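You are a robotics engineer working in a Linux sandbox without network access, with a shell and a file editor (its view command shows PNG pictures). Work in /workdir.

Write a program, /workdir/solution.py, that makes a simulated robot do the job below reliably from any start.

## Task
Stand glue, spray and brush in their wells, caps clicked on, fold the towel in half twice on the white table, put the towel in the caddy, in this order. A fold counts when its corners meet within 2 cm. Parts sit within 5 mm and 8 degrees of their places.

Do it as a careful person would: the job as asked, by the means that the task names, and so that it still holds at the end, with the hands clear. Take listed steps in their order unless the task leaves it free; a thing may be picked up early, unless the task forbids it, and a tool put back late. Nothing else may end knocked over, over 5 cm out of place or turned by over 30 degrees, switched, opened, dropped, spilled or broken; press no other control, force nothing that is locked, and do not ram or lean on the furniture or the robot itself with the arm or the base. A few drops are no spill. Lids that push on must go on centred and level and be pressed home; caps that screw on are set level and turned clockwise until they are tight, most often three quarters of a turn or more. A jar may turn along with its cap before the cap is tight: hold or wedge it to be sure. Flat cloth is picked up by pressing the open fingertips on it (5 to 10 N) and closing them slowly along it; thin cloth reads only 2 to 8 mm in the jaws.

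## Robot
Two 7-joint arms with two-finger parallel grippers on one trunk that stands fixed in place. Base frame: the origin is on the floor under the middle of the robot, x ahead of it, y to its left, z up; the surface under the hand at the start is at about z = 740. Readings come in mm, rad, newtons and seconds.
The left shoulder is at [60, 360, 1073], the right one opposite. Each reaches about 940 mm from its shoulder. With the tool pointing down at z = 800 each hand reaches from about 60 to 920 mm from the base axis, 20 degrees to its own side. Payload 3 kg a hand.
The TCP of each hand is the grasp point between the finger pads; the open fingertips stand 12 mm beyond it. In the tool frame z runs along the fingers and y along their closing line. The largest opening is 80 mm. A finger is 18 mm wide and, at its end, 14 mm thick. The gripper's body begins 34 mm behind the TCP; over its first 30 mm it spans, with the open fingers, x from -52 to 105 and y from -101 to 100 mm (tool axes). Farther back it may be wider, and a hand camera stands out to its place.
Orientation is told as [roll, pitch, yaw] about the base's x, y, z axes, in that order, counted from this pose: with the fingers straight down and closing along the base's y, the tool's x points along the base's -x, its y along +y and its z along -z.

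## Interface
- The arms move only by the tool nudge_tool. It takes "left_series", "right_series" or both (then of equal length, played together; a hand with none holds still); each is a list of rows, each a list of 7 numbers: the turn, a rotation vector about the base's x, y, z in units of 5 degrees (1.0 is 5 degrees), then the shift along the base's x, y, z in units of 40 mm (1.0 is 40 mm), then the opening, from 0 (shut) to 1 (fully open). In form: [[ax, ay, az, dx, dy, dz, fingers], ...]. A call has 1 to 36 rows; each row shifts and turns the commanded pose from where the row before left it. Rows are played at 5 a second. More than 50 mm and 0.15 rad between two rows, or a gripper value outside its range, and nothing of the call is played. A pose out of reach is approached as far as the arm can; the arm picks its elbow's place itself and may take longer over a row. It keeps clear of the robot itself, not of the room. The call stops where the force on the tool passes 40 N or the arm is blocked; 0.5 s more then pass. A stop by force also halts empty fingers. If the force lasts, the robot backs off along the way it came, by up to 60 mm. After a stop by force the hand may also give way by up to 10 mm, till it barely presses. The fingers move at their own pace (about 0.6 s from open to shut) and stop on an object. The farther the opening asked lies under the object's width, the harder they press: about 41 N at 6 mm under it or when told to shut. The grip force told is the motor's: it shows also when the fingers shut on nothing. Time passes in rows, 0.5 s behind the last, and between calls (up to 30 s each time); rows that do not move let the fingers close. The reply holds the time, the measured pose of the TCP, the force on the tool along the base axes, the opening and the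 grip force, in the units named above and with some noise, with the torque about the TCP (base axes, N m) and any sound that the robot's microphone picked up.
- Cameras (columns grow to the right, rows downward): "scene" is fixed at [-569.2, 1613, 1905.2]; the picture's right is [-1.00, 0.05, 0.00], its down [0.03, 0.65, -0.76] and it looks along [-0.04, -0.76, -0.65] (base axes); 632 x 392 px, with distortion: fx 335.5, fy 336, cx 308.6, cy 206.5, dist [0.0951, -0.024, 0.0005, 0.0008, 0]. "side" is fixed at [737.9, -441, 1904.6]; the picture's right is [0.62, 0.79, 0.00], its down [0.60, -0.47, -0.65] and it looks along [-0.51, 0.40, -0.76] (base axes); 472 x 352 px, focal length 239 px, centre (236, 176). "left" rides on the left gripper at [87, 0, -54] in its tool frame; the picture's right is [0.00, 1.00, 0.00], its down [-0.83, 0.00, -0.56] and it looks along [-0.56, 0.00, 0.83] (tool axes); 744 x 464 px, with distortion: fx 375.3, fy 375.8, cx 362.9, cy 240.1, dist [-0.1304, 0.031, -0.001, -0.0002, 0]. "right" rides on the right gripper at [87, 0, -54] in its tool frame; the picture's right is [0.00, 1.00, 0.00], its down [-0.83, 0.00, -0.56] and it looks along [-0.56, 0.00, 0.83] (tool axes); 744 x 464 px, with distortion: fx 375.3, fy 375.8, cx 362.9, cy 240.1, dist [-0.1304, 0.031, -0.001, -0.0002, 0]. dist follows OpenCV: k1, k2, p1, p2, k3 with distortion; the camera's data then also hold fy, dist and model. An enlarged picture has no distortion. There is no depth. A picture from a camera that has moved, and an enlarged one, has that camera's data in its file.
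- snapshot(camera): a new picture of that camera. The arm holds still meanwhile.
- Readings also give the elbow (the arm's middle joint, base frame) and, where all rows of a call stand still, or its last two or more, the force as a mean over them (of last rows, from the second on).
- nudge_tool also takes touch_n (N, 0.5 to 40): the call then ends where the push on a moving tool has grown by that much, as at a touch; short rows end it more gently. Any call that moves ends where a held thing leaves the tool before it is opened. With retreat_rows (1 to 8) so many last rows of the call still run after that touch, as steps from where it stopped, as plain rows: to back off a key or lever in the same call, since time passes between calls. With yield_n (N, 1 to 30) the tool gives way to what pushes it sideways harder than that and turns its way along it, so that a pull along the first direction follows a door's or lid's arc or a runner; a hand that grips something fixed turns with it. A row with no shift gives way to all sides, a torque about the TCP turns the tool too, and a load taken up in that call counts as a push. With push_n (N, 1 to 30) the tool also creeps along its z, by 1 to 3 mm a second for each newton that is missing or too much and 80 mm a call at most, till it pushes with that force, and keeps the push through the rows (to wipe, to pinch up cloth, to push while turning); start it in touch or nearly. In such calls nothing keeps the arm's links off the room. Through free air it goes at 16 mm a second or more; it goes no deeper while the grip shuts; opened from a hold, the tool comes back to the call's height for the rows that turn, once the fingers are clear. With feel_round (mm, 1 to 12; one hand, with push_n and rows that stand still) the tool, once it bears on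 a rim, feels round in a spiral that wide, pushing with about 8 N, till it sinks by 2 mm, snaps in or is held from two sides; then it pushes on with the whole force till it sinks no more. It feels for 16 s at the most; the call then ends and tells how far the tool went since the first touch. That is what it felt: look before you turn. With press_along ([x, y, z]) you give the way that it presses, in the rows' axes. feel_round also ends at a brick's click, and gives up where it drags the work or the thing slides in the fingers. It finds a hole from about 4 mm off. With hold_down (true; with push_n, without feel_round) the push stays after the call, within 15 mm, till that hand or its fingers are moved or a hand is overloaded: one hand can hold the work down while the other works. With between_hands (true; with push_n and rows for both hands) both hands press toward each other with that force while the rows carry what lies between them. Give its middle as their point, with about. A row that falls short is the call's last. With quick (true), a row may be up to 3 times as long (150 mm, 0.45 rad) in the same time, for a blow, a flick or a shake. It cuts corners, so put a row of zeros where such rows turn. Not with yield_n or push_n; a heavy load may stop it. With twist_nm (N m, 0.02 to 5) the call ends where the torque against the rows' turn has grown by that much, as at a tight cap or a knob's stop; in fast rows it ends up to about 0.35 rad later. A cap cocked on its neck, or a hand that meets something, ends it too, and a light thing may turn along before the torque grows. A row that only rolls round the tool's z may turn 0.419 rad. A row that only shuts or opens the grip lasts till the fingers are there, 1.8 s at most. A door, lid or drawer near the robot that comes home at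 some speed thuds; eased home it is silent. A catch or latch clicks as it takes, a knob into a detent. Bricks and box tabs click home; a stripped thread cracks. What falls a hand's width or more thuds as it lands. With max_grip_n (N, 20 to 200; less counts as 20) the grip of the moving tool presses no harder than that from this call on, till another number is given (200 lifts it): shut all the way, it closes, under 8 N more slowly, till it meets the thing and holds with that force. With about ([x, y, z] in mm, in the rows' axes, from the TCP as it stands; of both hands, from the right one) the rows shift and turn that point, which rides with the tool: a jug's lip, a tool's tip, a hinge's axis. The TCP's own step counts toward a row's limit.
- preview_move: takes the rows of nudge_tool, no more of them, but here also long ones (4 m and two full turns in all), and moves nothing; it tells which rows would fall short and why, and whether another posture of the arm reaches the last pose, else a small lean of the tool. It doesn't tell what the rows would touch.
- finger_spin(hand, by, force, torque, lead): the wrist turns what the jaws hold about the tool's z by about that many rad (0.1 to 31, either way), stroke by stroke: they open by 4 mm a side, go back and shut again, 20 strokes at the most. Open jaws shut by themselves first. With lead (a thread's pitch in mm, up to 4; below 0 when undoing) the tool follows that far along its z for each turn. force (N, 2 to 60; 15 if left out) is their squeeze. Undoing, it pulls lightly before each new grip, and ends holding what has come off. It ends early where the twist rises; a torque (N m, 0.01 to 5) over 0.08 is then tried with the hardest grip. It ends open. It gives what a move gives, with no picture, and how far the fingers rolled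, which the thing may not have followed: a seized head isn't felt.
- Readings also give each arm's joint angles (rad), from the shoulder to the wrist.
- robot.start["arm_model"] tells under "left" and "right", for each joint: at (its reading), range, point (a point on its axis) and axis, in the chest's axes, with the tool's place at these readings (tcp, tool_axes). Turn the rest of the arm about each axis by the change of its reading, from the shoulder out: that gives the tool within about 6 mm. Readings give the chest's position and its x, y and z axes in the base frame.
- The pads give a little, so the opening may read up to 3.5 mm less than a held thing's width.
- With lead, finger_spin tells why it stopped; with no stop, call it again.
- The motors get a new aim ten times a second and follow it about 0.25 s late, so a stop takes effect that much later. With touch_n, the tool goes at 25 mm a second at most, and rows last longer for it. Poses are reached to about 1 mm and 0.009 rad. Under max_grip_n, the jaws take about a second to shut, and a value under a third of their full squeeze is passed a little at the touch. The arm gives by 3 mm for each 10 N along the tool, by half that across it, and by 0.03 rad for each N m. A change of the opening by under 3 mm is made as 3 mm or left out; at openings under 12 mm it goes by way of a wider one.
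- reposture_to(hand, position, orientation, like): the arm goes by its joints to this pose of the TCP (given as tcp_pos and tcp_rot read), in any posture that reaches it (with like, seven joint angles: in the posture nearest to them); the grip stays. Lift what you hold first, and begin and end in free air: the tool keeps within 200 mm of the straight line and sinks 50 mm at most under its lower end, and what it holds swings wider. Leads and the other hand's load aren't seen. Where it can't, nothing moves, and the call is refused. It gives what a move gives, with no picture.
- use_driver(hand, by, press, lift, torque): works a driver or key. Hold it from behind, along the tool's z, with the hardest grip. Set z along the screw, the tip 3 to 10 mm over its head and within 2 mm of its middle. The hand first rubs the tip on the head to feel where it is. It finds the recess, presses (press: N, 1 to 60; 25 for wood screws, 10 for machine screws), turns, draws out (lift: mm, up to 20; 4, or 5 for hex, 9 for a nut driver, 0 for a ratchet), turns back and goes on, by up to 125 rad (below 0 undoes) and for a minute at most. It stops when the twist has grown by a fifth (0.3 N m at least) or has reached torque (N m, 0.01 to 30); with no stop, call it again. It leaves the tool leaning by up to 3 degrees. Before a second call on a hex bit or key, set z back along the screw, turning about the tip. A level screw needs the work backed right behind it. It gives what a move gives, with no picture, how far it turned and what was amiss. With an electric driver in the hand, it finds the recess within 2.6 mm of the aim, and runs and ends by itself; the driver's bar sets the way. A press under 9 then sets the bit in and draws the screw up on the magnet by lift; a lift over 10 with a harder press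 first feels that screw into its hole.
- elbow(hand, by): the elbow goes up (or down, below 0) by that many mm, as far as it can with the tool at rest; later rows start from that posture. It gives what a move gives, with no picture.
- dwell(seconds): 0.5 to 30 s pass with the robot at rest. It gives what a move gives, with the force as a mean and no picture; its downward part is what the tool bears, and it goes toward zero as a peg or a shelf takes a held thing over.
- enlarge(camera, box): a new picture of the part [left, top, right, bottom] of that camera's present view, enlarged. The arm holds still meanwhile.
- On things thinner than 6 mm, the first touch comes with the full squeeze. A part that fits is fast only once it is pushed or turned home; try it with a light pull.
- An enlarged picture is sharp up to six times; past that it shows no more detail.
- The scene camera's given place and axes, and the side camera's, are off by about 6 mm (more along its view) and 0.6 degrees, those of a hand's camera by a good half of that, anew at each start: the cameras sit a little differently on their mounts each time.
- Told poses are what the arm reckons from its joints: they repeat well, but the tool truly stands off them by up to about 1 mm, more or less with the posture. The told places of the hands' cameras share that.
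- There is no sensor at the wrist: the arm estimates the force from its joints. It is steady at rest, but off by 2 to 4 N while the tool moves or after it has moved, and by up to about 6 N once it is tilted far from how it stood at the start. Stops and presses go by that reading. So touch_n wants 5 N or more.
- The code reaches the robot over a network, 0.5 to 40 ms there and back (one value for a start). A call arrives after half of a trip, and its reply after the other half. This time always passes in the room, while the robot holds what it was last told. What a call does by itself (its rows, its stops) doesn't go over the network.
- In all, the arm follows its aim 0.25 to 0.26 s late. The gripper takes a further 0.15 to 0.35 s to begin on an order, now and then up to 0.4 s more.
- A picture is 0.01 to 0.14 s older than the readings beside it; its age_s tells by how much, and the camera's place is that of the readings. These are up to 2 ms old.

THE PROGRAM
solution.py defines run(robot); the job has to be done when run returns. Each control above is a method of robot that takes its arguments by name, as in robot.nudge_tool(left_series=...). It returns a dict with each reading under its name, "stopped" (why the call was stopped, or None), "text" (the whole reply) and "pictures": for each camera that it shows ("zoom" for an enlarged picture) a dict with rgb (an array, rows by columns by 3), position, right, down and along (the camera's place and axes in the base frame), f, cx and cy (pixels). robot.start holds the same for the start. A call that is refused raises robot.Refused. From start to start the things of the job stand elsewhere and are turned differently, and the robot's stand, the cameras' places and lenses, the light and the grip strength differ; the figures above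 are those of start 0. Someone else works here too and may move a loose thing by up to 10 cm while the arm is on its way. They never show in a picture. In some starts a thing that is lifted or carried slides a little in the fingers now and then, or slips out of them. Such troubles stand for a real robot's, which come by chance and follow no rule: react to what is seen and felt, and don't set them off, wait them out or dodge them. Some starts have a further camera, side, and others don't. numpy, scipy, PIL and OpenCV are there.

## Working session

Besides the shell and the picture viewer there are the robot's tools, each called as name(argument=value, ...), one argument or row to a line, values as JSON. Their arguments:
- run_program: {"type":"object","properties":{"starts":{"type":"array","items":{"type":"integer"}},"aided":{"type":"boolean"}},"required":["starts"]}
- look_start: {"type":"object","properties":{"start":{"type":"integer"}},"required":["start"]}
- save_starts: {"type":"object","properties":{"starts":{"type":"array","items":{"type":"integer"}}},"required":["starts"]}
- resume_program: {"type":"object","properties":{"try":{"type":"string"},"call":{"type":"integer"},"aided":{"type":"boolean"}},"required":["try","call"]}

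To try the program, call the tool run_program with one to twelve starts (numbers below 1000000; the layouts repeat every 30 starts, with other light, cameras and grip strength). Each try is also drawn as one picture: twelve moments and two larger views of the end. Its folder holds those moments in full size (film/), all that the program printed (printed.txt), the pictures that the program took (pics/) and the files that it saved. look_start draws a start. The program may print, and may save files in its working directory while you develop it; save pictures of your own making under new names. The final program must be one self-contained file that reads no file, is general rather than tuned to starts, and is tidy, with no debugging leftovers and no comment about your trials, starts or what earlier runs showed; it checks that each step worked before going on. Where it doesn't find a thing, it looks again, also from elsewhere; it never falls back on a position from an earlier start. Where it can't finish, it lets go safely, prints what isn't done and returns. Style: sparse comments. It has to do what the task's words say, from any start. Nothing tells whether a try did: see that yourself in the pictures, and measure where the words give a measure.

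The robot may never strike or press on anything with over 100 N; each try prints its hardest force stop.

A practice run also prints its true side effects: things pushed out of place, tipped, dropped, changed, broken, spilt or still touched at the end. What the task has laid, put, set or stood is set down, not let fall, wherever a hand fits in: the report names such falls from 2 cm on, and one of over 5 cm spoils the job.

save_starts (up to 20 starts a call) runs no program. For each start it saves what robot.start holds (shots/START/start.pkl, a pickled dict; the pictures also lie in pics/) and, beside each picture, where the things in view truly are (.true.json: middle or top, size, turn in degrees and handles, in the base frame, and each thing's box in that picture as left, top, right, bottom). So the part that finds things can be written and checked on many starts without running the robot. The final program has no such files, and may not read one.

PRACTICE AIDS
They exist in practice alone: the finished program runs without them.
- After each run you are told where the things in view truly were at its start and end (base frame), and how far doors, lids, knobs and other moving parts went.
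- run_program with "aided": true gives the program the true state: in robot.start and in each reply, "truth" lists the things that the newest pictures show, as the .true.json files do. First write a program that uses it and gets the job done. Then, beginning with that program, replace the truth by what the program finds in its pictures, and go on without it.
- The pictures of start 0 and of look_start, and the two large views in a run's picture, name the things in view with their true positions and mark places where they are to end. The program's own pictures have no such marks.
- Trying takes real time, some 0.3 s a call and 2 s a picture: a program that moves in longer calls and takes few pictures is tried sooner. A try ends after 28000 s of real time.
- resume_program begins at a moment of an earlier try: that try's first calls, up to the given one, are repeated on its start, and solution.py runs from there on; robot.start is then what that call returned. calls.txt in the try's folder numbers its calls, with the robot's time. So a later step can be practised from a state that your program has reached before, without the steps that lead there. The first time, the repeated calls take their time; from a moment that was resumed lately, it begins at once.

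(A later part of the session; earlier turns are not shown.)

View /workdir/view/all_right.png

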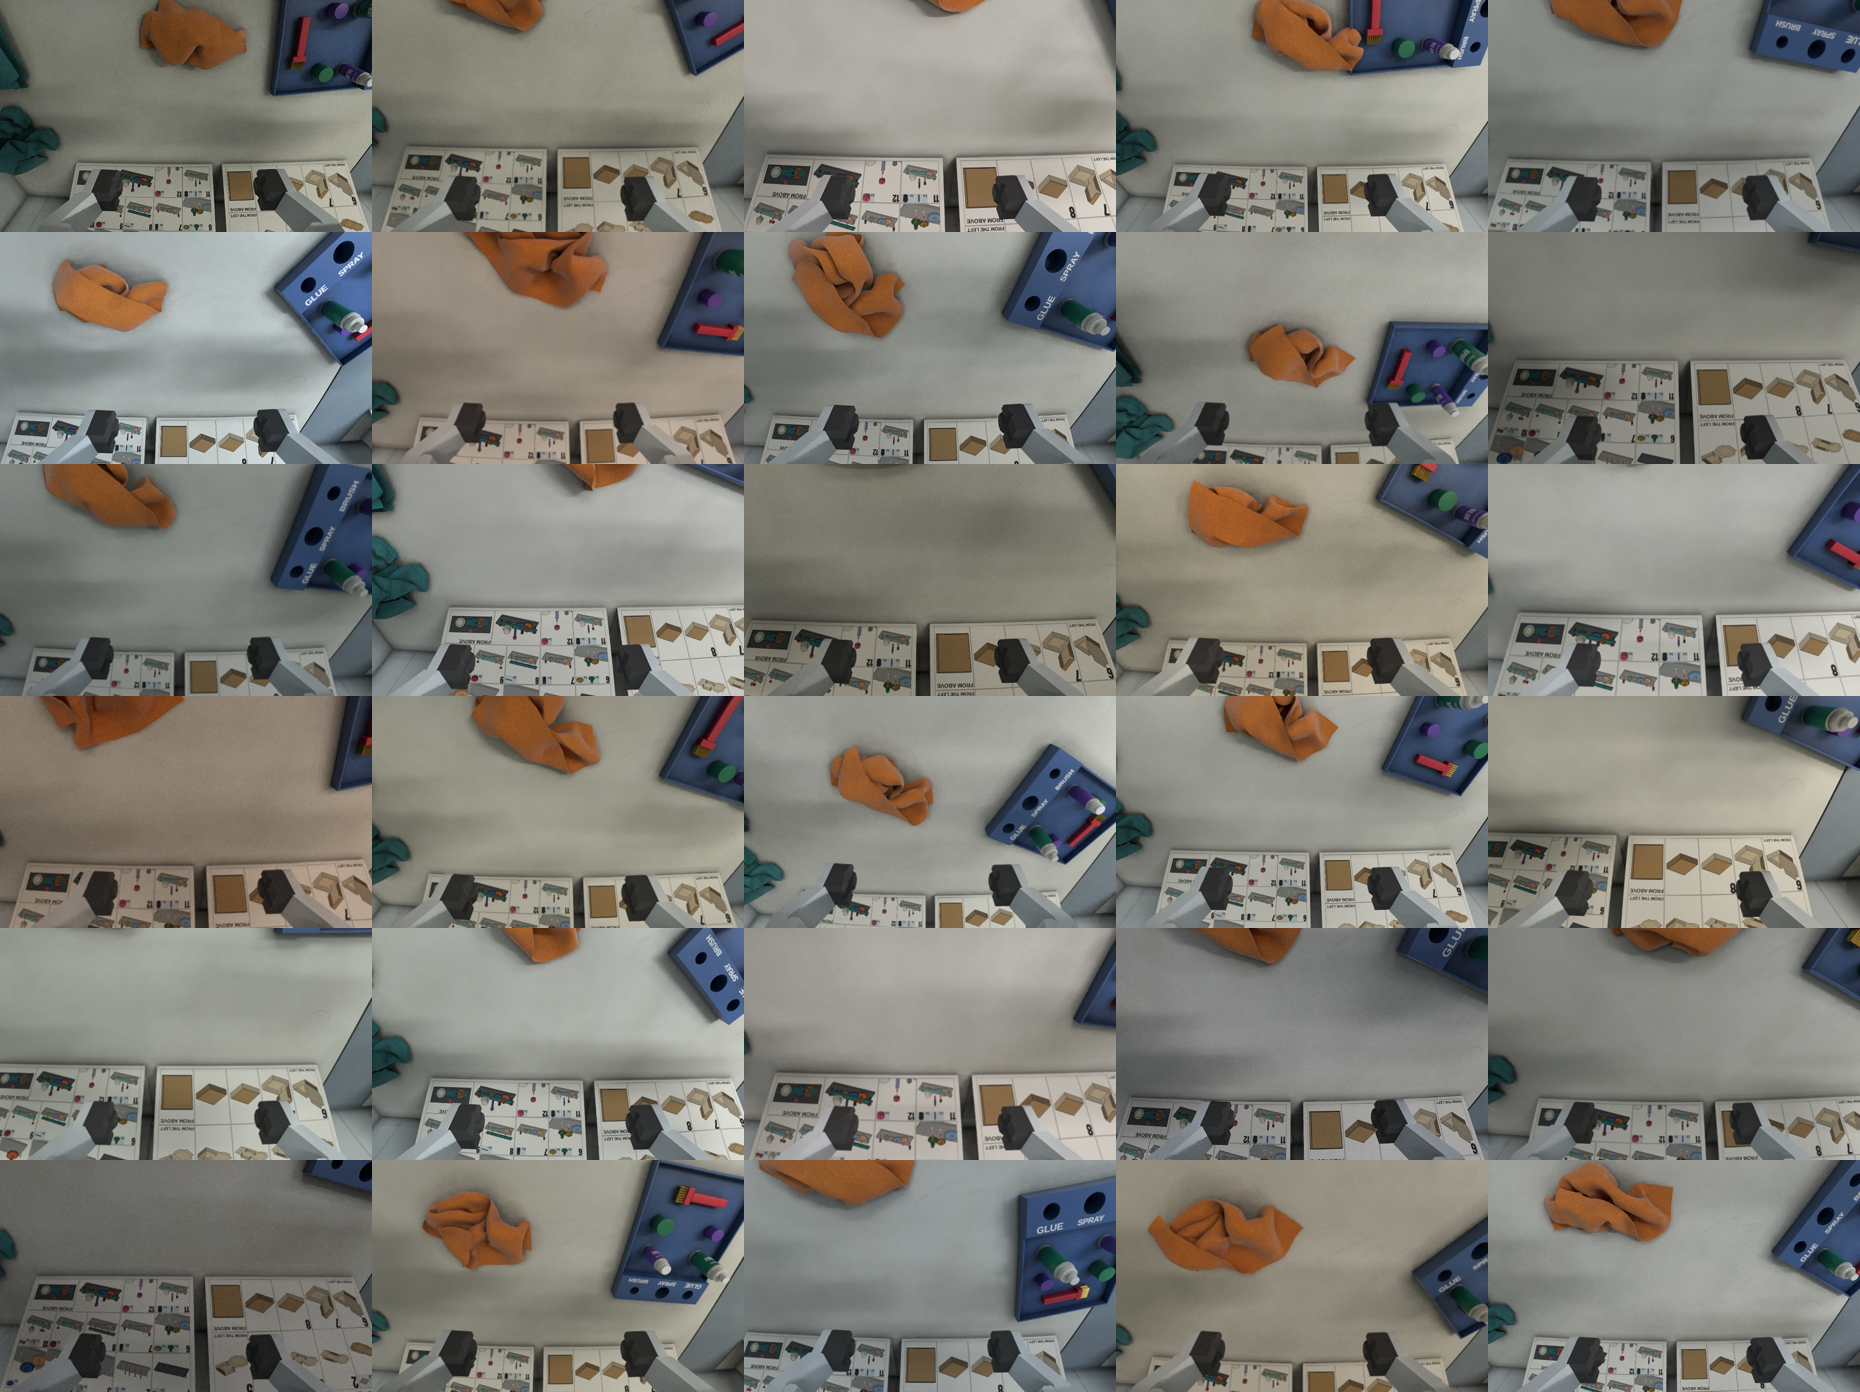

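View /workdir/view/all_left.png

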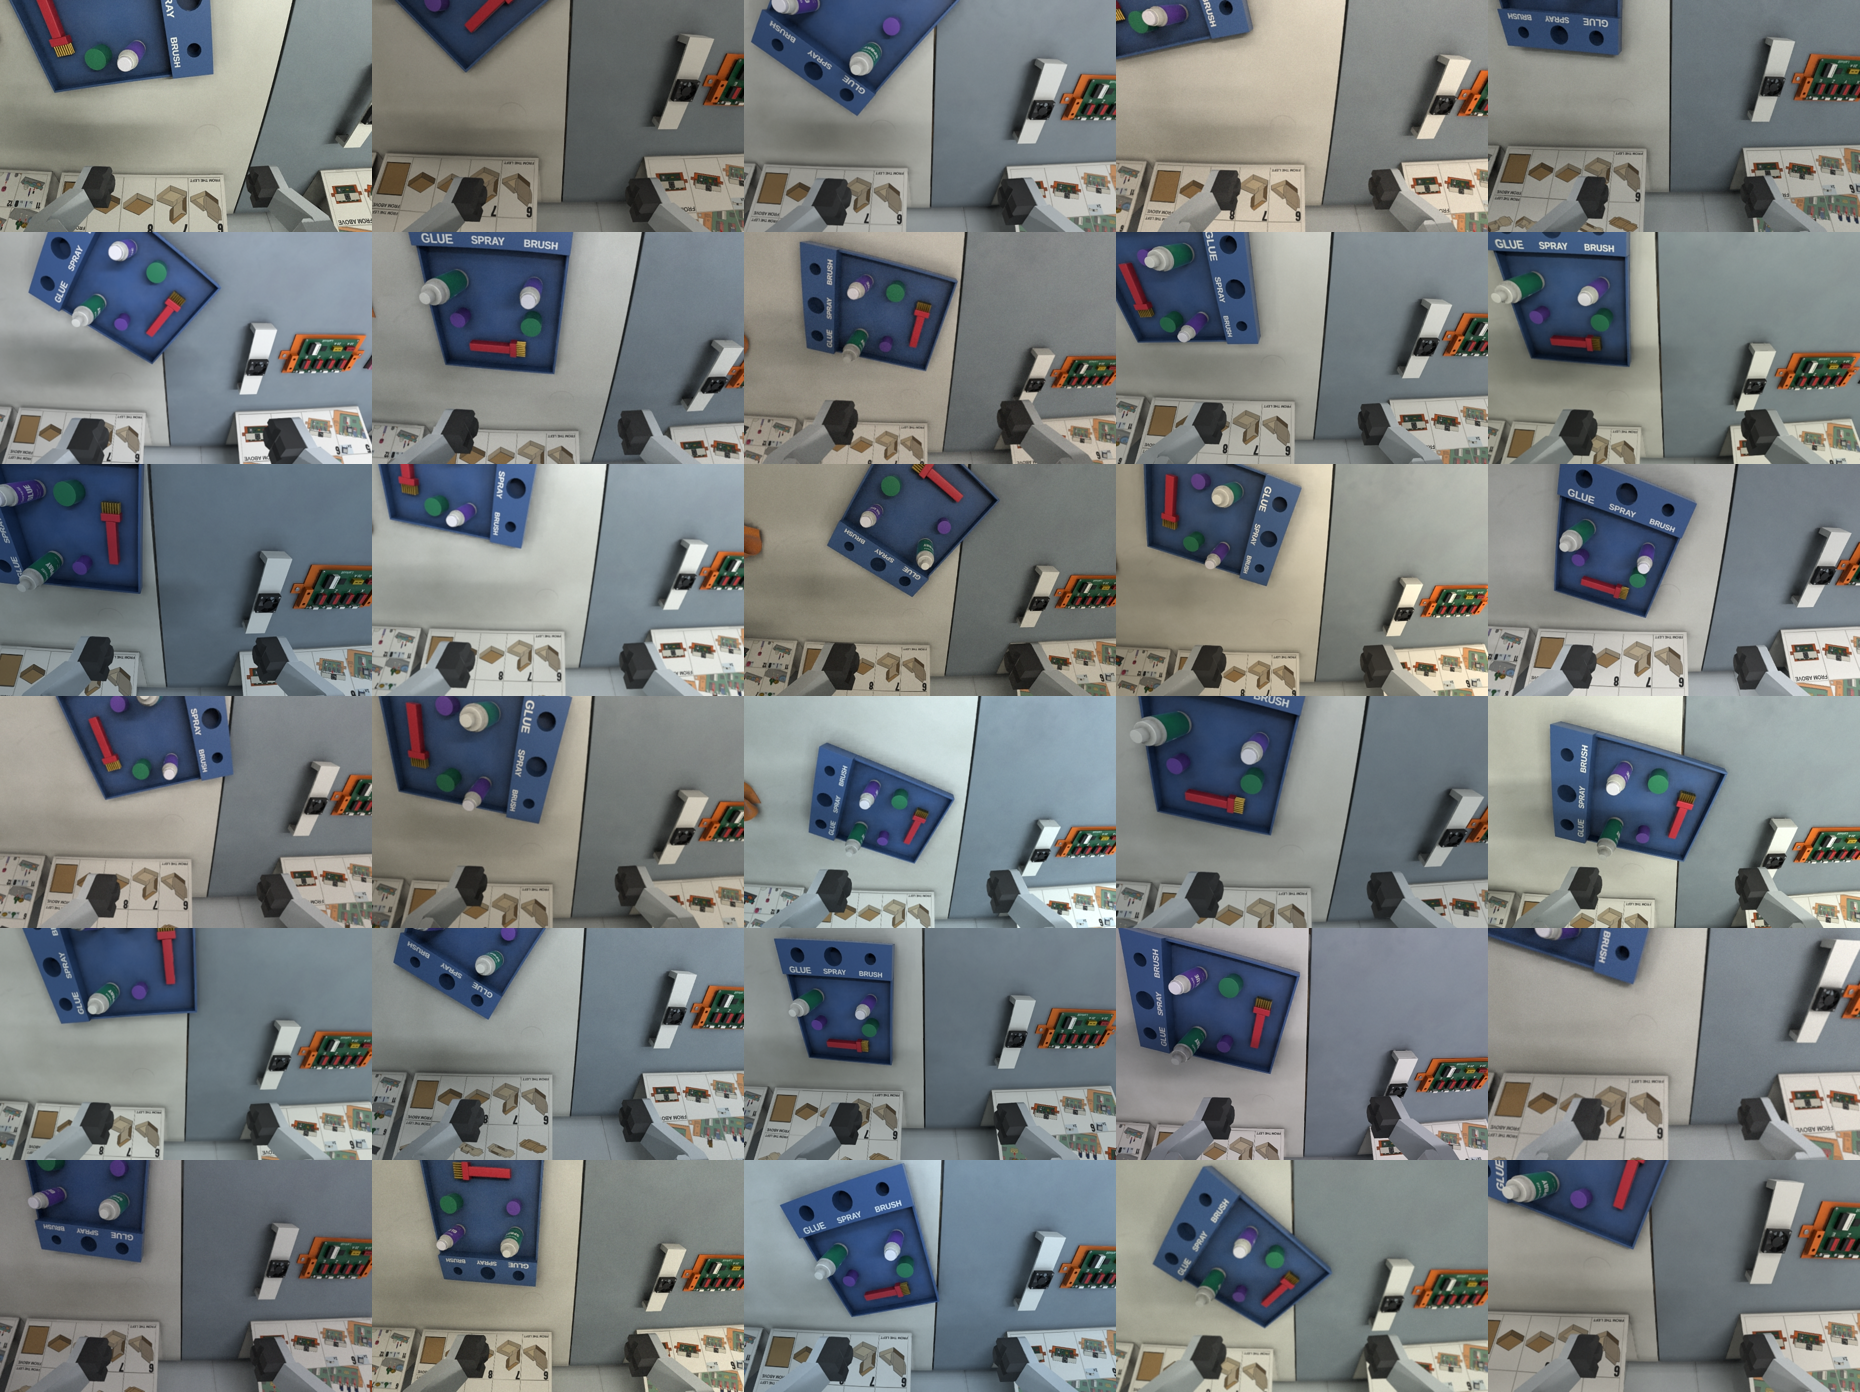

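```bash
cd /workdir; cat > dev/base0.py <<'E'
import math, time
import numpy as np, cv2
from scipy.spatial.transform import Rotation as Rot
from PIL import Image
DOWN = np.diag([-1.0, 1.0, -1.0])
def rot(axis, deg):
    return Rot.from_euler(axis, deg, degrees=True).as_matrix()
def tool(yaw=0.0, tilt=0.0, roll=0.0):
    return rot('z', yaw) @ rot('y', tilt) @ rot('x', roll) @ DOWN
class Bot:
    def __init__(s, robot):
        s.r = robot; s.last = robot.start; s.n = 0
        s.open = {h: min(1.0, s.last[h + '_gripper_width'] / 80) for h in ('left', 'right')}
    def pos(s, h): return np.array(s.last[h + '_tcp_pos'], float)
    def ori(s, h): return Rot.from_euler('xyz', s.last[h + '_tcp_rot']).as_matrix() @ DOWN
    def call(s, name, **k):
        t=time.time()
        s.last = getattr(s.r, name)(**k); s.n += 1
        L=s.last
        print(s.n, name, 'wall %.1f'%(time.time()-t), 't', L.get('time'), 'stop', L.get('stopped'), list(L.get('pictures',{})))
        for h in ('left','right'):
            if h+'_tcp_pos' in L: print('   ', h, L[h+'_tcp_pos'], L[h+'_tcp_rot'], L[h+'_wrist_force'], L[h+'_gripper_width'], L[h+'_grip_force'])
        return s.last
    def rows(s, h, p, R, w, n):
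        dp = (np.array(p) - s.pos(h)) / n / 40
        dr = Rot.from_matrix(R @ s.ori(h).T).as_rotvec(degrees=True) / n / 5
        return [[*dr, *dp, w] for _ in range(n)]
    def go(s, step=40, **k):
        tg = {h: k.pop(h) for h in ('left', 'right') if h in k}
        n = 1
        for h, (p, R, w) in tg.items():
            n = max(n, math.ceil(np.linalg.norm(np.array(p) - s.pos(h)) / step), math.ceil(Rot.from_matrix(R @ s.ori(h).T).magnitude() / 0.13))
        return s.call('nudge_tool', **{h + '_series': s.rows(h, p, R, w, n) for h, (p, R, w) in tg.items()}, **k)
def truth(rep):
    return {t['name'] + ('T' if 'top' in t else ''): t for t in (rep['truth']['things'] if isinstance(rep['truth'], dict) else rep['truth'])}
E
cat > dev/e1.py <<'E'
def run(robot):
    b = Bot(robot)
    print(robot.start.keys()); print(robot.start.get('truth'))
    r = b.go(left=([400, 160, 1000], tool(0, 34), 1), right=([420, -160, 980], tool(0, 34), 1))
    print(r['text']); print(r.keys())
    r = b.call('snapshot', camera='left'); print(r['text']); print(r.get('truth'))
    r = b.call('snapshot', camera='right')
    r = b.call('enlarge', camera='right', box=[250,150,500,330]); print(r['text']); print({k:v for k,v in r['pictures']['zoom'].items() if k!='rgb'}, r['pictures']['zoom']['rgb'].shape)
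    r = b.go(right=([420, -360, 980], tool(0, 34), 1), left=([400, 160, 900], tool(0, 0), 1))
    r = b.call('snapshot', camera='left')
    r = b.call('enlarge', camera='scene', box=[0,100,200,260])
    r = b.call('enlarge', camera='side', box=[220,150,400,290])
    r = robot.preview_move(left_series=[[0,0,0,20,0,0,1]]); print(r)
E
cat dev/base0.py dev/e1.py > solution.py
```

```text
(no output)
```

run_program(
  starts=[0],
  aided=true,
)

```text
start 0: the program crashed; ended at 2 s after 4 calls; force stops 0; side effects: none; picture: runs/003_start0/film.png
truly, at the start (base frame, mm): glue stick middle [535.0, 191.0, 786.0], turned 7.0 degrees; bed spray middle [413.0, 177.0, 792.0], turned 7.0 degrees; nozzle brush middle [487.0, 67.0, 752.0], turned 97.0 degrees; glue cap middle [421.0, 117.0, 757.0], turned 7.0 degrees; spray cap middle [542.0, 132.0, 760.0], turned 7.0 degrees; towel middle [480.0, -156.0, 765.0], its own corners [[434.0, -187.0, 760.0], [498.0, -250.0, 758.0], [407.0, -207.0, 741.0], [508.0, -67.0, 741.0]], 18% lying open; white table top [646.0, -183.0, 740.0], turned -90.0 degrees; caddy top [480.0, 129.0, 744.0], turned 7.0 degrees; caddy middle [476.0, 159.0, 756.0], turned 7.0 degrees; box leaflet middle [935.0, 157.0, 873.0], turned -90.0 degrees; fan carrier middle [636.0, 639.0, 764.0], turned 0.0 degrees
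truly, at the end (base frame, mm): glue stick middle [535.0, 191.0, 786.0], turned 7.0 degrees; bed spray middle [413.0, 177.0, 792.0], turned 7.0 degrees; nozzle brush middle [487.0, 67.0, 752.0], turned 97.0 degrees; glue cap middle [421.0, 117.0, 757.0], turned 7.0 degrees; spray cap middle [542.0, 132.0, 760.0], turned 7.0 degrees; towel middle [480.0, -156.0, 765.0], its own corners [[434.0, -187.0, 760.0], [498.0, -250.0, 758.0], [407.0, -207.0, 741.0], [508.0, -67.0, 741.0]], 18% lying open; white table top [646.0, -183.0, 740.0], turned -90.0 degrees; caddy top [480.0, 129.0, 744.0], turned 7.0 degrees; caddy middle [476.0, 159.0, 756.0], turned 7.0 degrees
 'glue stick', 'centre': [535.0, 191.0, 786.0], 'size': [26.0, 26.0, 84.0], 'yaw': 7.0, 'tilt': 0, 'foot_top_z': [744.0, 828.0]}, {'name': 'bed spray', 'centre': [413.0, 177.0, 792.0], 'size': [33.0, 33.0, 96.0], 'yaw': 7.0, 'tilt': 0, 'foot_top_z': [744.0, 840.0]}, {'name': 'nozzle brush', 'centre': [487.0, 67.0, 752.0], 'size': [30.0, 16.0, 103.0], 'yaw': 97.0, 'tilt': 90, 'foot_top_z': [744.0, 760.0]}, {'name': 'glue cap', 'centre': [421.0, 117.0, 757.0], 'size': [26.0, 26.0, 27.0], 'yaw': 7.0, 'tilt': 0, 'foot_top_z': [744.0, 771.0]}, {'name': 'spray cap', 'centre': [542.0, 132.0, 760.0], 'size': [33.0, 33.0, 32.0], 'yaw': 7.0, 'tilt': 0, 'foot_top_z': [744.0, 776.0]}, {'name': 'towel', 'centre': [480.0, -156.0, 765.0], 'corners': [[407.0, -207.0, 741.0], [498.0, -250.0, 758.0], [510.0, -47.0, 748.0], [465.0, -49.0, 741.0]], 'top_z': 810.0, 'own_corners': [[434.0, -187.0, 760.0], [498.0, -250.0, 758.0], [407.0, -207.0, 741.0], [508.0, -67.0, 741.0]], 'lies_open': 0.18}, {'name': 'white table', 'top': [646.0, -183.0, 740.0], 'size': [1213.0, 790.0], 'yaw': -90.0}, {'name': 'caddy', 'top': [480.0, 129.0, 744.0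], 'size': [208.0, 208.0], 'yaw': 7.0}, {'name': 'caddy', 'centre': [476.0, 159.0, 756.0], 'size': [220.0, 280.0, 32.0], 'yaw': 7.0, 'tilt': 0, 'foot_top_z': [740.0, 772.0]}]
3 snapshot wall 0.8 t None stop None ['right']
4 enlarge wall 0.7 t None stop None ['zoom']
2.50 times; it has an f, cx and cy of its own
{'position': array([ 378.3, -159.5, 1073.1]), 'right': array([1.1e-03, 1.0e+00, 7.0e-04]), 'down': array([ 1.    , -0.0011,  0.0046]), 'along': array([ 4.6e-03,  7.0e-04, -1.0e+00]), 'f': 939.9, 'cx': 339.9, 'cy': 230.8, 'age_s': 0.138} (462, 744, 3)
Traceback (most recent call last):
  File "solution.py", line 44, in run
    r = b.go(right=([420, -360, 980], tool(0, 34), 1), left=([400, 160, 900], tool(0, 0), 1))
  File "solution.py", line 32, in go
    n = max(n, math.ceil(np.linalg.norm(np.array(p) - s.pos(h)) / step), math.ceil(Rot.from_matrix(R @ s.ori(h).T).magnitude() / 0.13))
                                                      ~~~~~^^^
  File "solution.py", line 14, in pos
    def pos(s, h): return np.array(s.last[h + '_tcp_pos'], float)
                                   ~~~~~~^^^^^^^^^^^^^^^^
KeyError: 'left_tcp_pos'
```

```bash
cd /workdir; ls
```

```text
dev
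pics
runs
shots
solution.py
start0
view
```

```bash
cd /workdir; ls -R runs | head -40; cut -c1-600 runs/003_start0/printed.txt | head -50; cat runs/003_start0/calls.txt | cut -c1-300
```

```text
runs:
003_start0

runs/003_start0:
calls.txt
film
film.png
pics
printed.txt
solution.py

runs/003_start0/film:
00_0s.png
01_0s.png
02_0s.png
03_0s.png
04_0s.png
05_0s.png
06_2s.png
07_2s.png
08_2s.png
09_2s.png
10_2s.png
11_2s.png

runs/003_start0/pics:
000_left.json
000_left.png
000_right.json
000_right.png
000_scene.json
000_scene.png
000_side.json
000_side.png
002_left.json
002_left.png
003_right.json
003_right.png
004_zoom.json
004_zoom.png
dict_keys(['stopped', 'text', 'time', 'left_tcp_pos', 'left_tcp_rot', 'left_wrist_force', 'left_moment', 'left_gripper_width', 'left_grip_force', 'left_joint angles', 'left_elbow', 'right_tcp_pos', 'right_tcp_rot', 'right_wrist_force', 'right_moment', 'right_gripper_width', 'right_grip_force', 'right_joint angles', 'right_elbow', 'chest position', 'chest axes', 'truth', 'pictures', 'arm_model'])
[{'name': 'glue stick', 'centre': [535.0, 191.0, 786.0], 'size': [26.0, 26.0, 84.0], 'yaw': 7.0, 'tilt': 0, 'foot_top_z': [744.0, 828.0]}, {'name': 'bed spray', 'centre': [413.0, 177.0, 792.0], 'size': [33.0, 33.0, 96.0], 'yaw': 7.0, 'tilt': 0, 'foot_top_z': [744.0, 840.0]}, {'name': 'nozzle brush', 'centre': [487.0, 67.0, 752.0], 'size': [30.0, 16.0, 103.0], 'yaw': 97.0, 'tilt': 90, 'foot_top_z': [744.0, 760.0]}, {'name': 'glue cap', 'centre': [421.0, 117.0, 757.0], 'size': [26.0, 26.0, 27.0], 'yaw': 7.0, 'tilt': 0, 'foot_top_z': [744.0, 771.0]}, {'name': 'spray cap', 'centre': [542.0, 132.0,
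1 nudge_tool wall 1.3 t 1.7 stop None []
    left [400.1, 160.5, 1000.1] [0.0, 0.593, -0.005] [-0.3, -0.5, 0.9] 80.1 0.0
    right [420.1, -159.4, 980.5] [0.002, 0.592, 0.0] [3.3, 1.5, 0.5] 80.1 0.0
time: 1.7
left_tcp_pos: [400.1, 160.5, 1000.1]
left_tcp_rot: [0.0, 0.593, -0.005]
left_wrist_force: [-0.3, -0.5, 0.9]
left_moment: [0.2, 0.05, -0.26]
left_gripper_width: 80.1
left_grip_force: 0.0
left_joint angles: [0.188, -0.038, 0.229, 2.276, 0.234, 1.459, 0.316]
left_elbow: [124.0, 329.1, 1392.0]
right_tcp_pos: [420.1, -159.4, 980.5]
right_tcp_rot: [0.002, 0.592, 0.0]
right_wrist_force: [3.3, 1.5, 0.5]
right_moment: [0.05, 0.34, 0.09]
right_gripper_width: 80.1
right_grip_force: 0.0
right_joint angles: [0.321, 0.042, 0.084, 2.236, 0.223, 1.421, 0.309]
right_elbow: [148.1, -323.0, 1385.1]
left joints allow a turn about the tool's z of: [3.84, -1.745]
right joints allow a turn about the tool's z of: [1.745, -3.84]
chest position: [0.1, 0.2, 1072.9]
chest axes: [[1.0, 0.0, -0.0001], [0.0, 1.0, 0.0], [0.0001, 0.0, 1.0]]
dict_keys(['stopped', 'text', 'time', 'left_tcp_pos', 'left_tcp_rot', 'left_wrist_force', 'left_moment', 'left_gripper_width', 'left_grip_force', 'left_joint angles', 'left_elbow', 'right_tcp_pos', 'right_tcp_rot', 'right_wrist_force', 'right_moment', 'right_gripper_width', 'right_grip_force', 'right_joint angles', 'right_elbow', "left joints allow a turn about the tool's z of", "right joints allow a turn about the tool's z of", 'chest position', 'chest axes', 'truth', 'pictures'])
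2 snapshot wall 1.2 t None stop None ['left']
taken
[{'name': 'glue stick', 'centre': [535.0, 191.0, 786.0], 'size': [26.0, 26.0, 84.0], 'yaw': 7.0, 'tilt': 0, 'foot_top_z': [744.0, 828.0]}, {'name': 'bed spray', 'centre': [413.0, 177.0, 792.0], 'size': [33.0, 33.0, 96.0], 'yaw': 7.0, 'tilt': 0, 'foot_top_z': [744.0, 840.0]}, {'name': 'nozzle brush', 'centre': [487.0, 67.0, 752.0], 'size': [30.0, 16.0, 103.0], 'yaw': 97.0, 'tilt': 90, 'foot_top_z': [744.0, 760.0]}, {'name': 'glue cap', 'centre': [421.0, 117.0, 757.0], 'size': [26.0, 26.0, 27.0], 'yaw': 7.0, 'tilt': 0, 'foot_top_z': [744.0, 771.0]}, {'name': 'spray cap', 'centre': [542.0, 132.0,
3 snapshot wall 0.8 t None stop None ['right']
4 enlarge wall 0.7 t None stop None ['zoom']
2.50 times; it has an f, cx and cy of its own
{'position': array([ 378.3, -159.5, 1073.1]), 'right': array([1.1e-03, 1.0e+00, 7.0e-04]), 'down': array([ 1.    , -0.0011,  0.0046]), 'along': array([ 4.6e-03,  7.0e-04, -1.0e+00]), 'f': 939.9, 'cx': 339.9, 'cy': 230.8, 'age_s': 0.138} (462, 744, 3)
Traceback (most recent call last):
  File "solution.py", line 44, in run
    r = b.go(right=([420, -360, 980], tool(0, 34), 1), left=([400, 160, 900], tool(0, 0), 1))
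  File "solution.py", line 32, in go
    n = max(n, math.ceil(np.linalg.norm(np.array(p) - s.pos(h)) / step), math.ceil(Rot.from_matrix(R @ s.ori(h).T).magnitude() / 0.13))
                                                      ~~~~~^^^
  File "solution.py", line 14, in pos
    def pos(s, h): return np.array(s.last[h + '_tcp_pos'], float)
                                   ~~~~~~^^^^^^^^^^^^^^^^
KeyError: 'left_tcp_pos'
1 1.7 s nudge_tool
2 1.8 s snapshot
3 1.8 s snapshot
4 1.9 s enlarge
```

```bash
cd /workdir; python3 - <<'E'
s=open('dev/base0.py').read()
s=s.replace("s.last = getattr(s.r, name)(**k); s.n += 1\n        L=s.last","L = getattr(s.r, name)(**k); s.n += 1\n        if 'left_tcp_pos' in L: s.last = L").replace("        return s.last\n    def rows","        return L\n    def rows")
open('dev/base0.py','w').write(s)
E
cat > dev/e1.py <<'E'
def run(robot):
    b = Bot(robot)
    r = b.go(left=([500, 160, 960], tool(0, 34), 1), right=([420, -360, 980], tool(0, 34), 1))
    r = b.call('snapshot', camera='left')
    r = b.go(left=([400, 150, 870], tool(0, -10), 1))
    r = b.call('snapshot', camera='left')
    r = b.go(left=([400, 60, 830], tool(0, -10), 0))
    r = b.call('snapshot', camera='left')
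    r = b.call('enlarge', camera='scene', box=[20,110,180,230])
    r = b.call('enlarge', camera='side', box=[220,170,380,290])
    r = robot.preview_move(left_series=[[0,0,0,20,0,0,1]]); print(r)
    r = b.go(left=([400, 160, 1000], tool(0, 0), 1))
    r = b.go(left=([450, 160, 1000], tool(-90, 34), 1), right=([450,-160,1000], tool(0,0,0), 1))
    r = b.call('snapshot', camera='left')
E
cat dev/base0.py dev/e1.py > solution.py
```

```text
(no output)
```

run_program(
  starts=[0],
)

```text
start 0: the program ran to its end; ended at 10 s after 12 calls; force stops 0; side effects: none; picture: runs/004_start0/film.png
truly, at the start (base frame, mm): glue stick middle [535.0, 191.0, 786.0], turned 7.0 degrees; bed spray middle [413.0, 177.0, 792.0], turned 7.0 degrees; nozzle brush middle [487.0, 67.0, 752.0], turned 97.0 degrees; glue cap middle [421.0, 117.0, 757.0], turned 7.0 degrees; spray cap middle [542.0, 132.0, 760.0], turned 7.0 degrees; towel middle [480.0, -156.0, 765.0], its own corners [[434.0, -187.0, 760.0], [498.0, -250.0, 758.0], [407.0, -207.0, 741.0], [508.0, -67.0, 741.0]], 18% lying open; white table top [646.0, -183.0, 740.0], turned -90.0 degrees; caddy top [480.0, 129.0, 744.0], turned 7.0 degrees; caddy middle [476.0, 159.0, 756.0], turned 7.0 degrees; box leaflet middle [935.0, 157.0, 873.0], turned -90.0 degrees; fan carrier middle [636.0, 639.0, 764.0], turned 0.0 degrees
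truly, at the end (base frame, mm): glue stick middle [535.0, 191.0, 786.0], turned 7.0 degrees; bed spray middle [413.0, 177.0, 792.0], turned 7.0 degrees; nozzle brush middle [487.0, 67.0, 752.0], turned 97.0 degrees; glue cap middle [421.0, 117.0, 757.0], turned 7.0 degrees; spray cap middle [542.0, 132.0, 760.0], turned 7.0 degrees; towel middle [480.0, -156.0, 765.0], its own corners [[434.0, -187.0, 760.0], [498.0, -250.0, 758.0], [407.0, -207.0, 741.0], [508.0, -67.0, 741.0]], 18% lying open; white table top [646.0, -183.0, 740.0], turned -90.0 degrees; caddy top [480.0, 129.0, 744.0], turned 7.0 degrees; caddy middle [476.0, 159.0, 756.0], turned 7.0 degrees
1 nudge_tool wall 1.0 t 1.8 stop None []
    left [499.7, 160.3, 960.2] [0.0, 0.595, 0.002] [-0.9, 0.2, 1.5] 80.1 0.0
    right [418.9, -359.8, 980.5] [0.004, 0.597, -0.002] [2.8, -0.1, 0.6] 80.1 0.0
2 snapshot wall 1.0 t None stop None ['left']
3 nudge_tool wall 1.1 t 3.6 stop None []
    left [399.6, 150.2, 870.5] [0.007, -0.178, 0.0] [0.6, 0.5, 0.0] 80.1 0.2
    right [419.7, -360.0, 980.3] [0.0, 0.595, -0.002] [2.8, -0.9, 0.8] 80.1 0.0
4 snapshot wall 0.8 t None stop None ['left']
5 nudge_tool wall 0.7 t 4.8 stop None []
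    left [400.1, 59.3, 829.1] [-0.001, -0.172, -0.004] [0.3, -1.4, 0.9] 0.0 32.0
    right [419.8, -360.0, 980.4] [-0.002, 0.595, -0.003] [4.1, -1.1, 0.9] 80.1 0.1
6 snapshot wall 0.7 t None stop None ['left']
7 enlarge wall 0.6 t None stop None ['zoom']
8 enlarge wall 0.4 t None stop None ['zoom']
{'stopped': None, 'text': 'left hand would fall short: row 1 (row 1: the arm is stretched; short by 359.0 mm and 0.0 rad; no clear posture reaches the last pose from here)', 'left hand would fall short': 'row 1 (row 1: the arm is stretched; short by 359.0 mm and 0.0 rad; no clear posture reaches the last pose from here)', 'pictures': {}}
9 nudge_tool wall 1.1 t 6.5 stop None []
    left [400.3, 160.3, 1000.7] [-0.003, -0.003, 0.002] [0.3, -1.0, -0.9] 80.1 0.1
    right [420.0, -359.9, 980.3] [0.0, 0.595, -0.002] [2.9, 0.8, 1.6] 80.1 0.0
10 nudge_tool wall 3.0 t 9.8 stop None []
    left [450.1, 159.8, 999.1] [0.002, 0.592, -1.567] [0.2, -1.1, -1.1] 80.1 0.1
    right [450.1, -160.0, 1000.0] [0.0, 0.0, -0.002] [0.4, 1.7, 0.1] 80.1 0.1
11 snapshot wall 0.8 t None stop None ['left']
```

```bash
cd /workdir; cat > dev/mont.py <<'E'
import sys, glob
from PIL import Image, ImageDraw
def mont(files, out, cols=2, w=None, crop=None):
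    ims=[Image.open(f).convert('RGB') for f in files]
    if crop: ims=[i.crop(crop) for i in ims]
    w=w or max(i.width for i in ims)
    ims=[i.resize((w,round(i.height*w/i.width)),Image.LANCZOS) for i in ims]
    h=max(i.height for i in ims); rows=(len(ims)+cols-1)//cols
    W=Image.new('RGB',(w*cols,h*rows))
    for k,(i,f) in enumerate(zip(ims,files)):
        ImageDraw.Draw(i).text((3,2),f.split('/')[-1][:-4],fill=(255,255,0))
        W.paste(i,(w*(k%cols),h*(k//cols)))
    W.save(out)
if __name__=='__main__':
    mont(sys.argv[4:], '/workdir/view/'+sys.argv[1]+'.png', int(sys.argv[2]), int(sys.argv[3]) or None)
E
cd runs/004_start0/pics; ls; python3 /workdir/dev/mont.py a 2 0 002_left.png 004_left.png 006_left.png 007_zoom.png 008_zoom.png ../../003_start0/pics/004_zoom.png
```

```text
000_left.json
000_left.png
000_right.json
000_right.png
000_scene.json
000_scene.png
000_side.json
000_side.png
002_left.json
002_left.png
004_left.json
004_left.png
006_left.json
006_left.png
007_zoom.json
007_zoom.png
008_zoom.json
008_zoom.png
013_left.json
013_left.png
```

View /workdir/view/a.png

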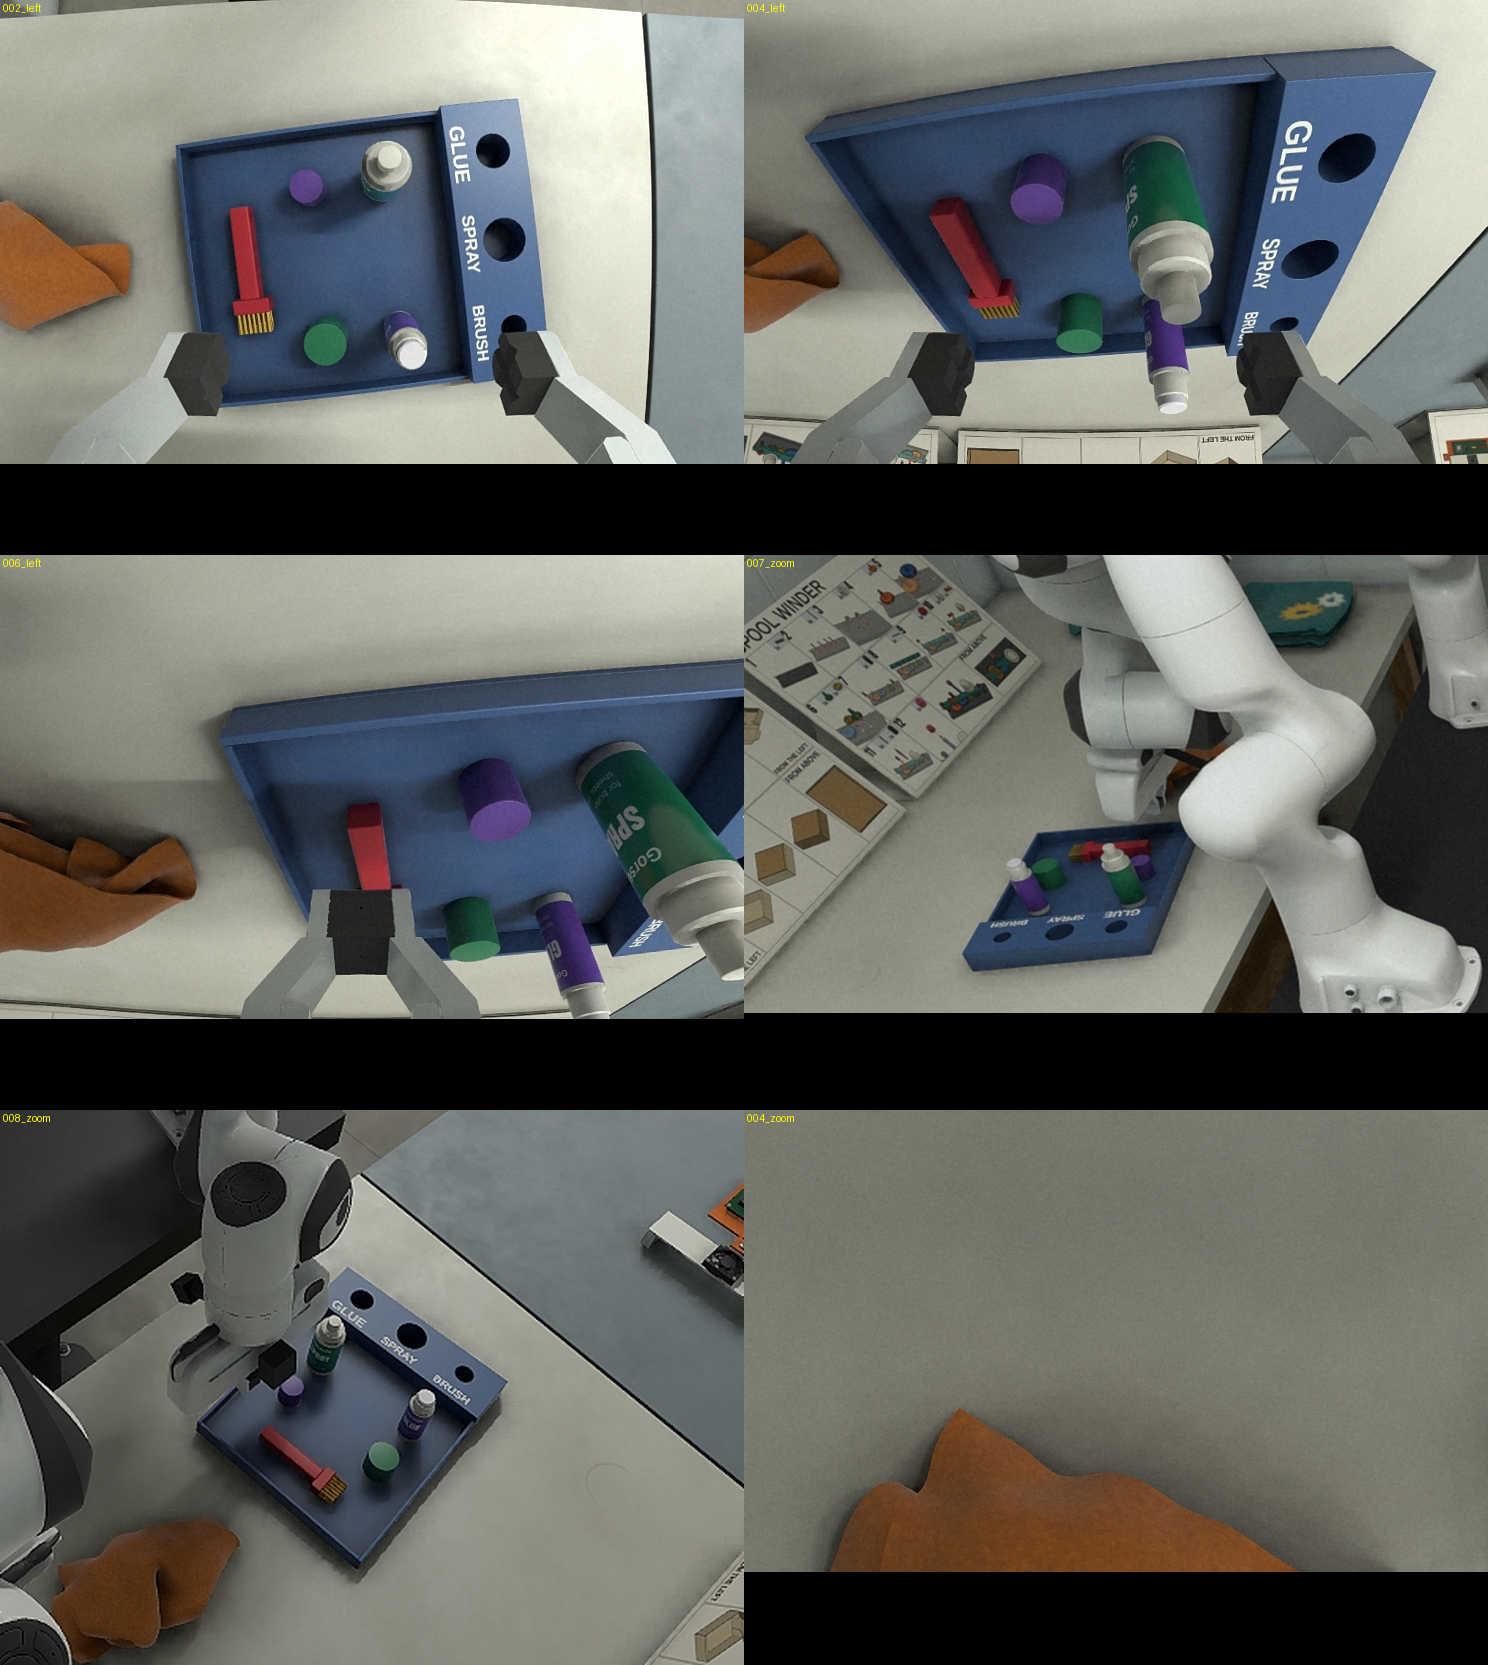

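```bash
cd /workdir; cat > dev/e2.py <<'E'
def tw(r):
    t=truth(r).get('towel'); print('   TOWEL', t)
def run(robot):
    b = Bot(robot)
    r = b.go(left=([450, 300, 1000], tool(0, 0), 1), right=([520, -156, 930], tool(0, 34), 1))
    tw(b.call('snapshot', camera='right'))
    r = b.go(right=([500, -72, 800], tool(0, 0), 0.5))
    tw(b.call('snapshot', camera='right'))
    r = b.go(right=([500, -72, 765], tool(0, 0), 0.5))
    r = b.go(right=([500, -72, 745], tool(0, 0), 0.5), touch_n=6, step=4)
    r = b.call('nudge_tool', right_series=[[0,0,0,0,0,0,w] for w in np.linspace(0.45,0,8)]+[[0]*7]*3)
    tw(b.call('snapshot', camera='right'))
    r = b.go(right=([500, -130, 950], tool(0, 0), 0), step=25)
    r = b.go(right=([500, -150, 1230], tool(0, 0), 0), left=([500, 200, 1000], tool(-90, -56), 1), step=30)
    b.call('dwell', seconds=1)
    tw(b.call('snapshot', camera='left'))
    tw(b.call('snapshot', camera='right'))
    r = b.go(right=([500, -150, 1230], tool(60, 0), 0))
    b.call('dwell', seconds=1)
    tw(b.call('snapshot', camera='left'))
    r = b.go(right=([500, -150, 1230], tool(-60, 0), 0))
    b.call('dwell', seconds=1)
    tw(b.call('snapshot', camera='left'))
E
cat dev/base0.py dev/e2.py > solution.py
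```

```text
(no output)
```

run_program(
  starts=[0],
  aided=true,
)

```text
start 0: the program ran to its end; ended at 28 s after 19 calls; force stops 0; side effects: bed towel is still touched; picture: runs/005_start0/film.png
truly, at the start (base frame, mm): glue stick middle [535.0, 191.0, 786.0], turned 7.0 degrees; bed spray middle [413.0, 177.0, 792.0], turned 7.0 degrees; nozzle brush middle [487.0, 67.0, 752.0], turned 97.0 degrees; glue cap middle [421.0, 117.0, 757.0], turned 7.0 degrees; spray cap middle [542.0, 132.0, 760.0], turned 7.0 degrees; towel middle [480.0, -156.0, 765.0], its own corners [[434.0, -187.0, 760.0], [498.0, -250.0, 758.0], [407.0, -207.0, 741.0], [508.0, -67.0, 741.0]], 18% lying open; white table top [646.0, -183.0, 740.0], turned -90.0 degrees; caddy top [480.0, 129.0, 744.0], turned 7.0 degrees; caddy middle [476.0, 159.0, 756.0], turned 7.0 degrees; box leaflet middle [935.0, 157.0, 873.0], turned -90.0 degrees; fan carrier middle [636.0, 639.0, 764.0], turned 0.0 degrees
truly, at the end (base frame, mm): glue stick middle [535.0, 191.0, 786.0], turned 7.0 degrees; bed spray middle [413.0, 177.0, 792.0], turned 7.0 degrees; nozzle brush middle [487.0, 67.0, 752.0], turned 97.0 degrees; glue cap middle [421.0, 117.0, 757.0], turned 7.0 degrees; spray cap middle [542.0, 132.0, 760.0], turned 7.0 degrees; towel middle [502.0, -158.0, 1075.0], its own corners [[486.0, -164.0, 925.0], [483.0, -156.0, 908.0], [538.0, -105.0, 1090.0], [533.0, -170.0, 1121.0]], 13% lying open; white table top [646.0, -183.0, 740.0], turned -90.0 degrees; caddy top [480.0, 129.0, 744.0], turned 7.0 degrees; caddy middle [476.0, 159.0, 756.0], turned 7.0 degrees
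dwell wall 3.8 t 18.6 stop None []
    left [500.2, 198.8, 1000.8] [0.004, -0.975, -1.571] [-0.1, -2.1, 0.6] 80.1 0.1
    right [499.6, -150.0, 1230.3] [0.005, -0.004, -0.002] [3.0, 0.3, -2.4] 2.2 41.0
12 snapshot wall 1.1 t None stop None ['left']
   TOWEL {'name': 'towel', 'centre': [508.0, -153.0, 1075.0], 'corners': [[422.0, -139.0, 1076.0], [446.0, -197.0, 1023.0], [605.0, -168.0, 963.0], [591.0, -130.0, 961.0]], 'top_z': 1229.0, 'own_corners': [[501.0, -173.0, 925.0], [497.0, -166.0, 907.0], [482.0, -95.0, 1092.0], [533.0, -134.0, 1122.0]], 'lies_open': 0.13}
13 snapshot wall 1.0 t None stop None ['right']
   TOWEL {'name': 'towel', 'centre': [508.0, -152.0, 1075.0], 'corners': [[422.0, -139.0, 1076.0], [446.0, -196.0, 1022.0], [606.0, -168.0, 964.0], [592.0, -131.0, 962.0]], 'top_z': 1229.0, 'own_corners': [[501.0, -172.0, 925.0], [498.0, -165.0, 907.0], [482.0, -95.0, 1092.0], [534.0, -134.0, 1122.0]], 'lies_open': 0.13}
14 nudge_tool wall 5.8 t 21.0 stop None []
    left [500.2, 198.8, 1000.8] [0.004, -0.975, -1.571] [0.1, -2.2, 0.5] 80.1 0.1
    right [499.8, -150.0, 1230.3] [0.0, 0.006, 1.045] [1.2, 0.3, 1.5] 2.2 41.1
15 dwell wall 2.9 t 22.5 stop None []
    left [500.2, 198.8, 1000.7] [0.004, -0.975, -1.571] [0.0, -2.1, 0.5] 80.1 0.0
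    right [499.8, -150.0, 1230.7] [0.0, 0.005, 1.052] [1.8, 1.2, -0.5] 2.2 41.3
16 snapshot wall 1.2 t None stop None ['left']
   TOWEL {'name': 'towel', 'centre': [508.0, -144.0, 1075.0], 'corners': [[471.0, -222.0, 1069.0], [528.0, -218.0, 1024.0], [563.0, -69.0, 962.0], [524.0, -61.0, 961.0]], 'top_z': 1229.0, 'own_corners': [[521.0, -155.0, 925.0], [515.0, -161.0, 909.0], [443.0, -139.0, 1091.0], [502.0, -111.0, 1122.0]], 'lies_open': 0.13}
17 nudge_tool wall 10.1 t 26.5 stop None []
    left [500.2, 198.8, 1000.7] [0.004, -0.975, -1.571] [0.1, -2.0, 0.5] 80.1 0.1
    right [499.9, -150.2, 1230.8] [-0.002, -0.004, -1.04] [1.8, 0.3, 1.0] 2.2 41.3
18 dwell wall 2.8 t 28.1 stop None []
    left [500.2, 198.8, 1000.8] [0.004, -0.975, -1.571] [-0.1, -2.1, 0.5] 80.1 0.0
    right [499.8, -150.0, 1230.6] [-0.002, -0.003, -1.049] [2.3, 1.3, 1.4] 2.2 40.6
19 snapshot wall 1.3 t None stop None ['left']
   TOWEL {'name': 'towel', 'centre': [502.0, -158.0, 1075.0], 'corners': [[430.0, -131.0, 1023.0], [538.0, -248.0, 963.0], [564.0, -218.0, 962.0], [468.0, -80.0, 1074.0]], 'top_z': 1229.0, 'own_corners': [[486.0, -164.0, 925.0], [483.0, -156.0, 908.0], [538.0, -105.0, 1090.0], [533.0, -170.0, 1121.0]], 'lies_open': 0.13}
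```

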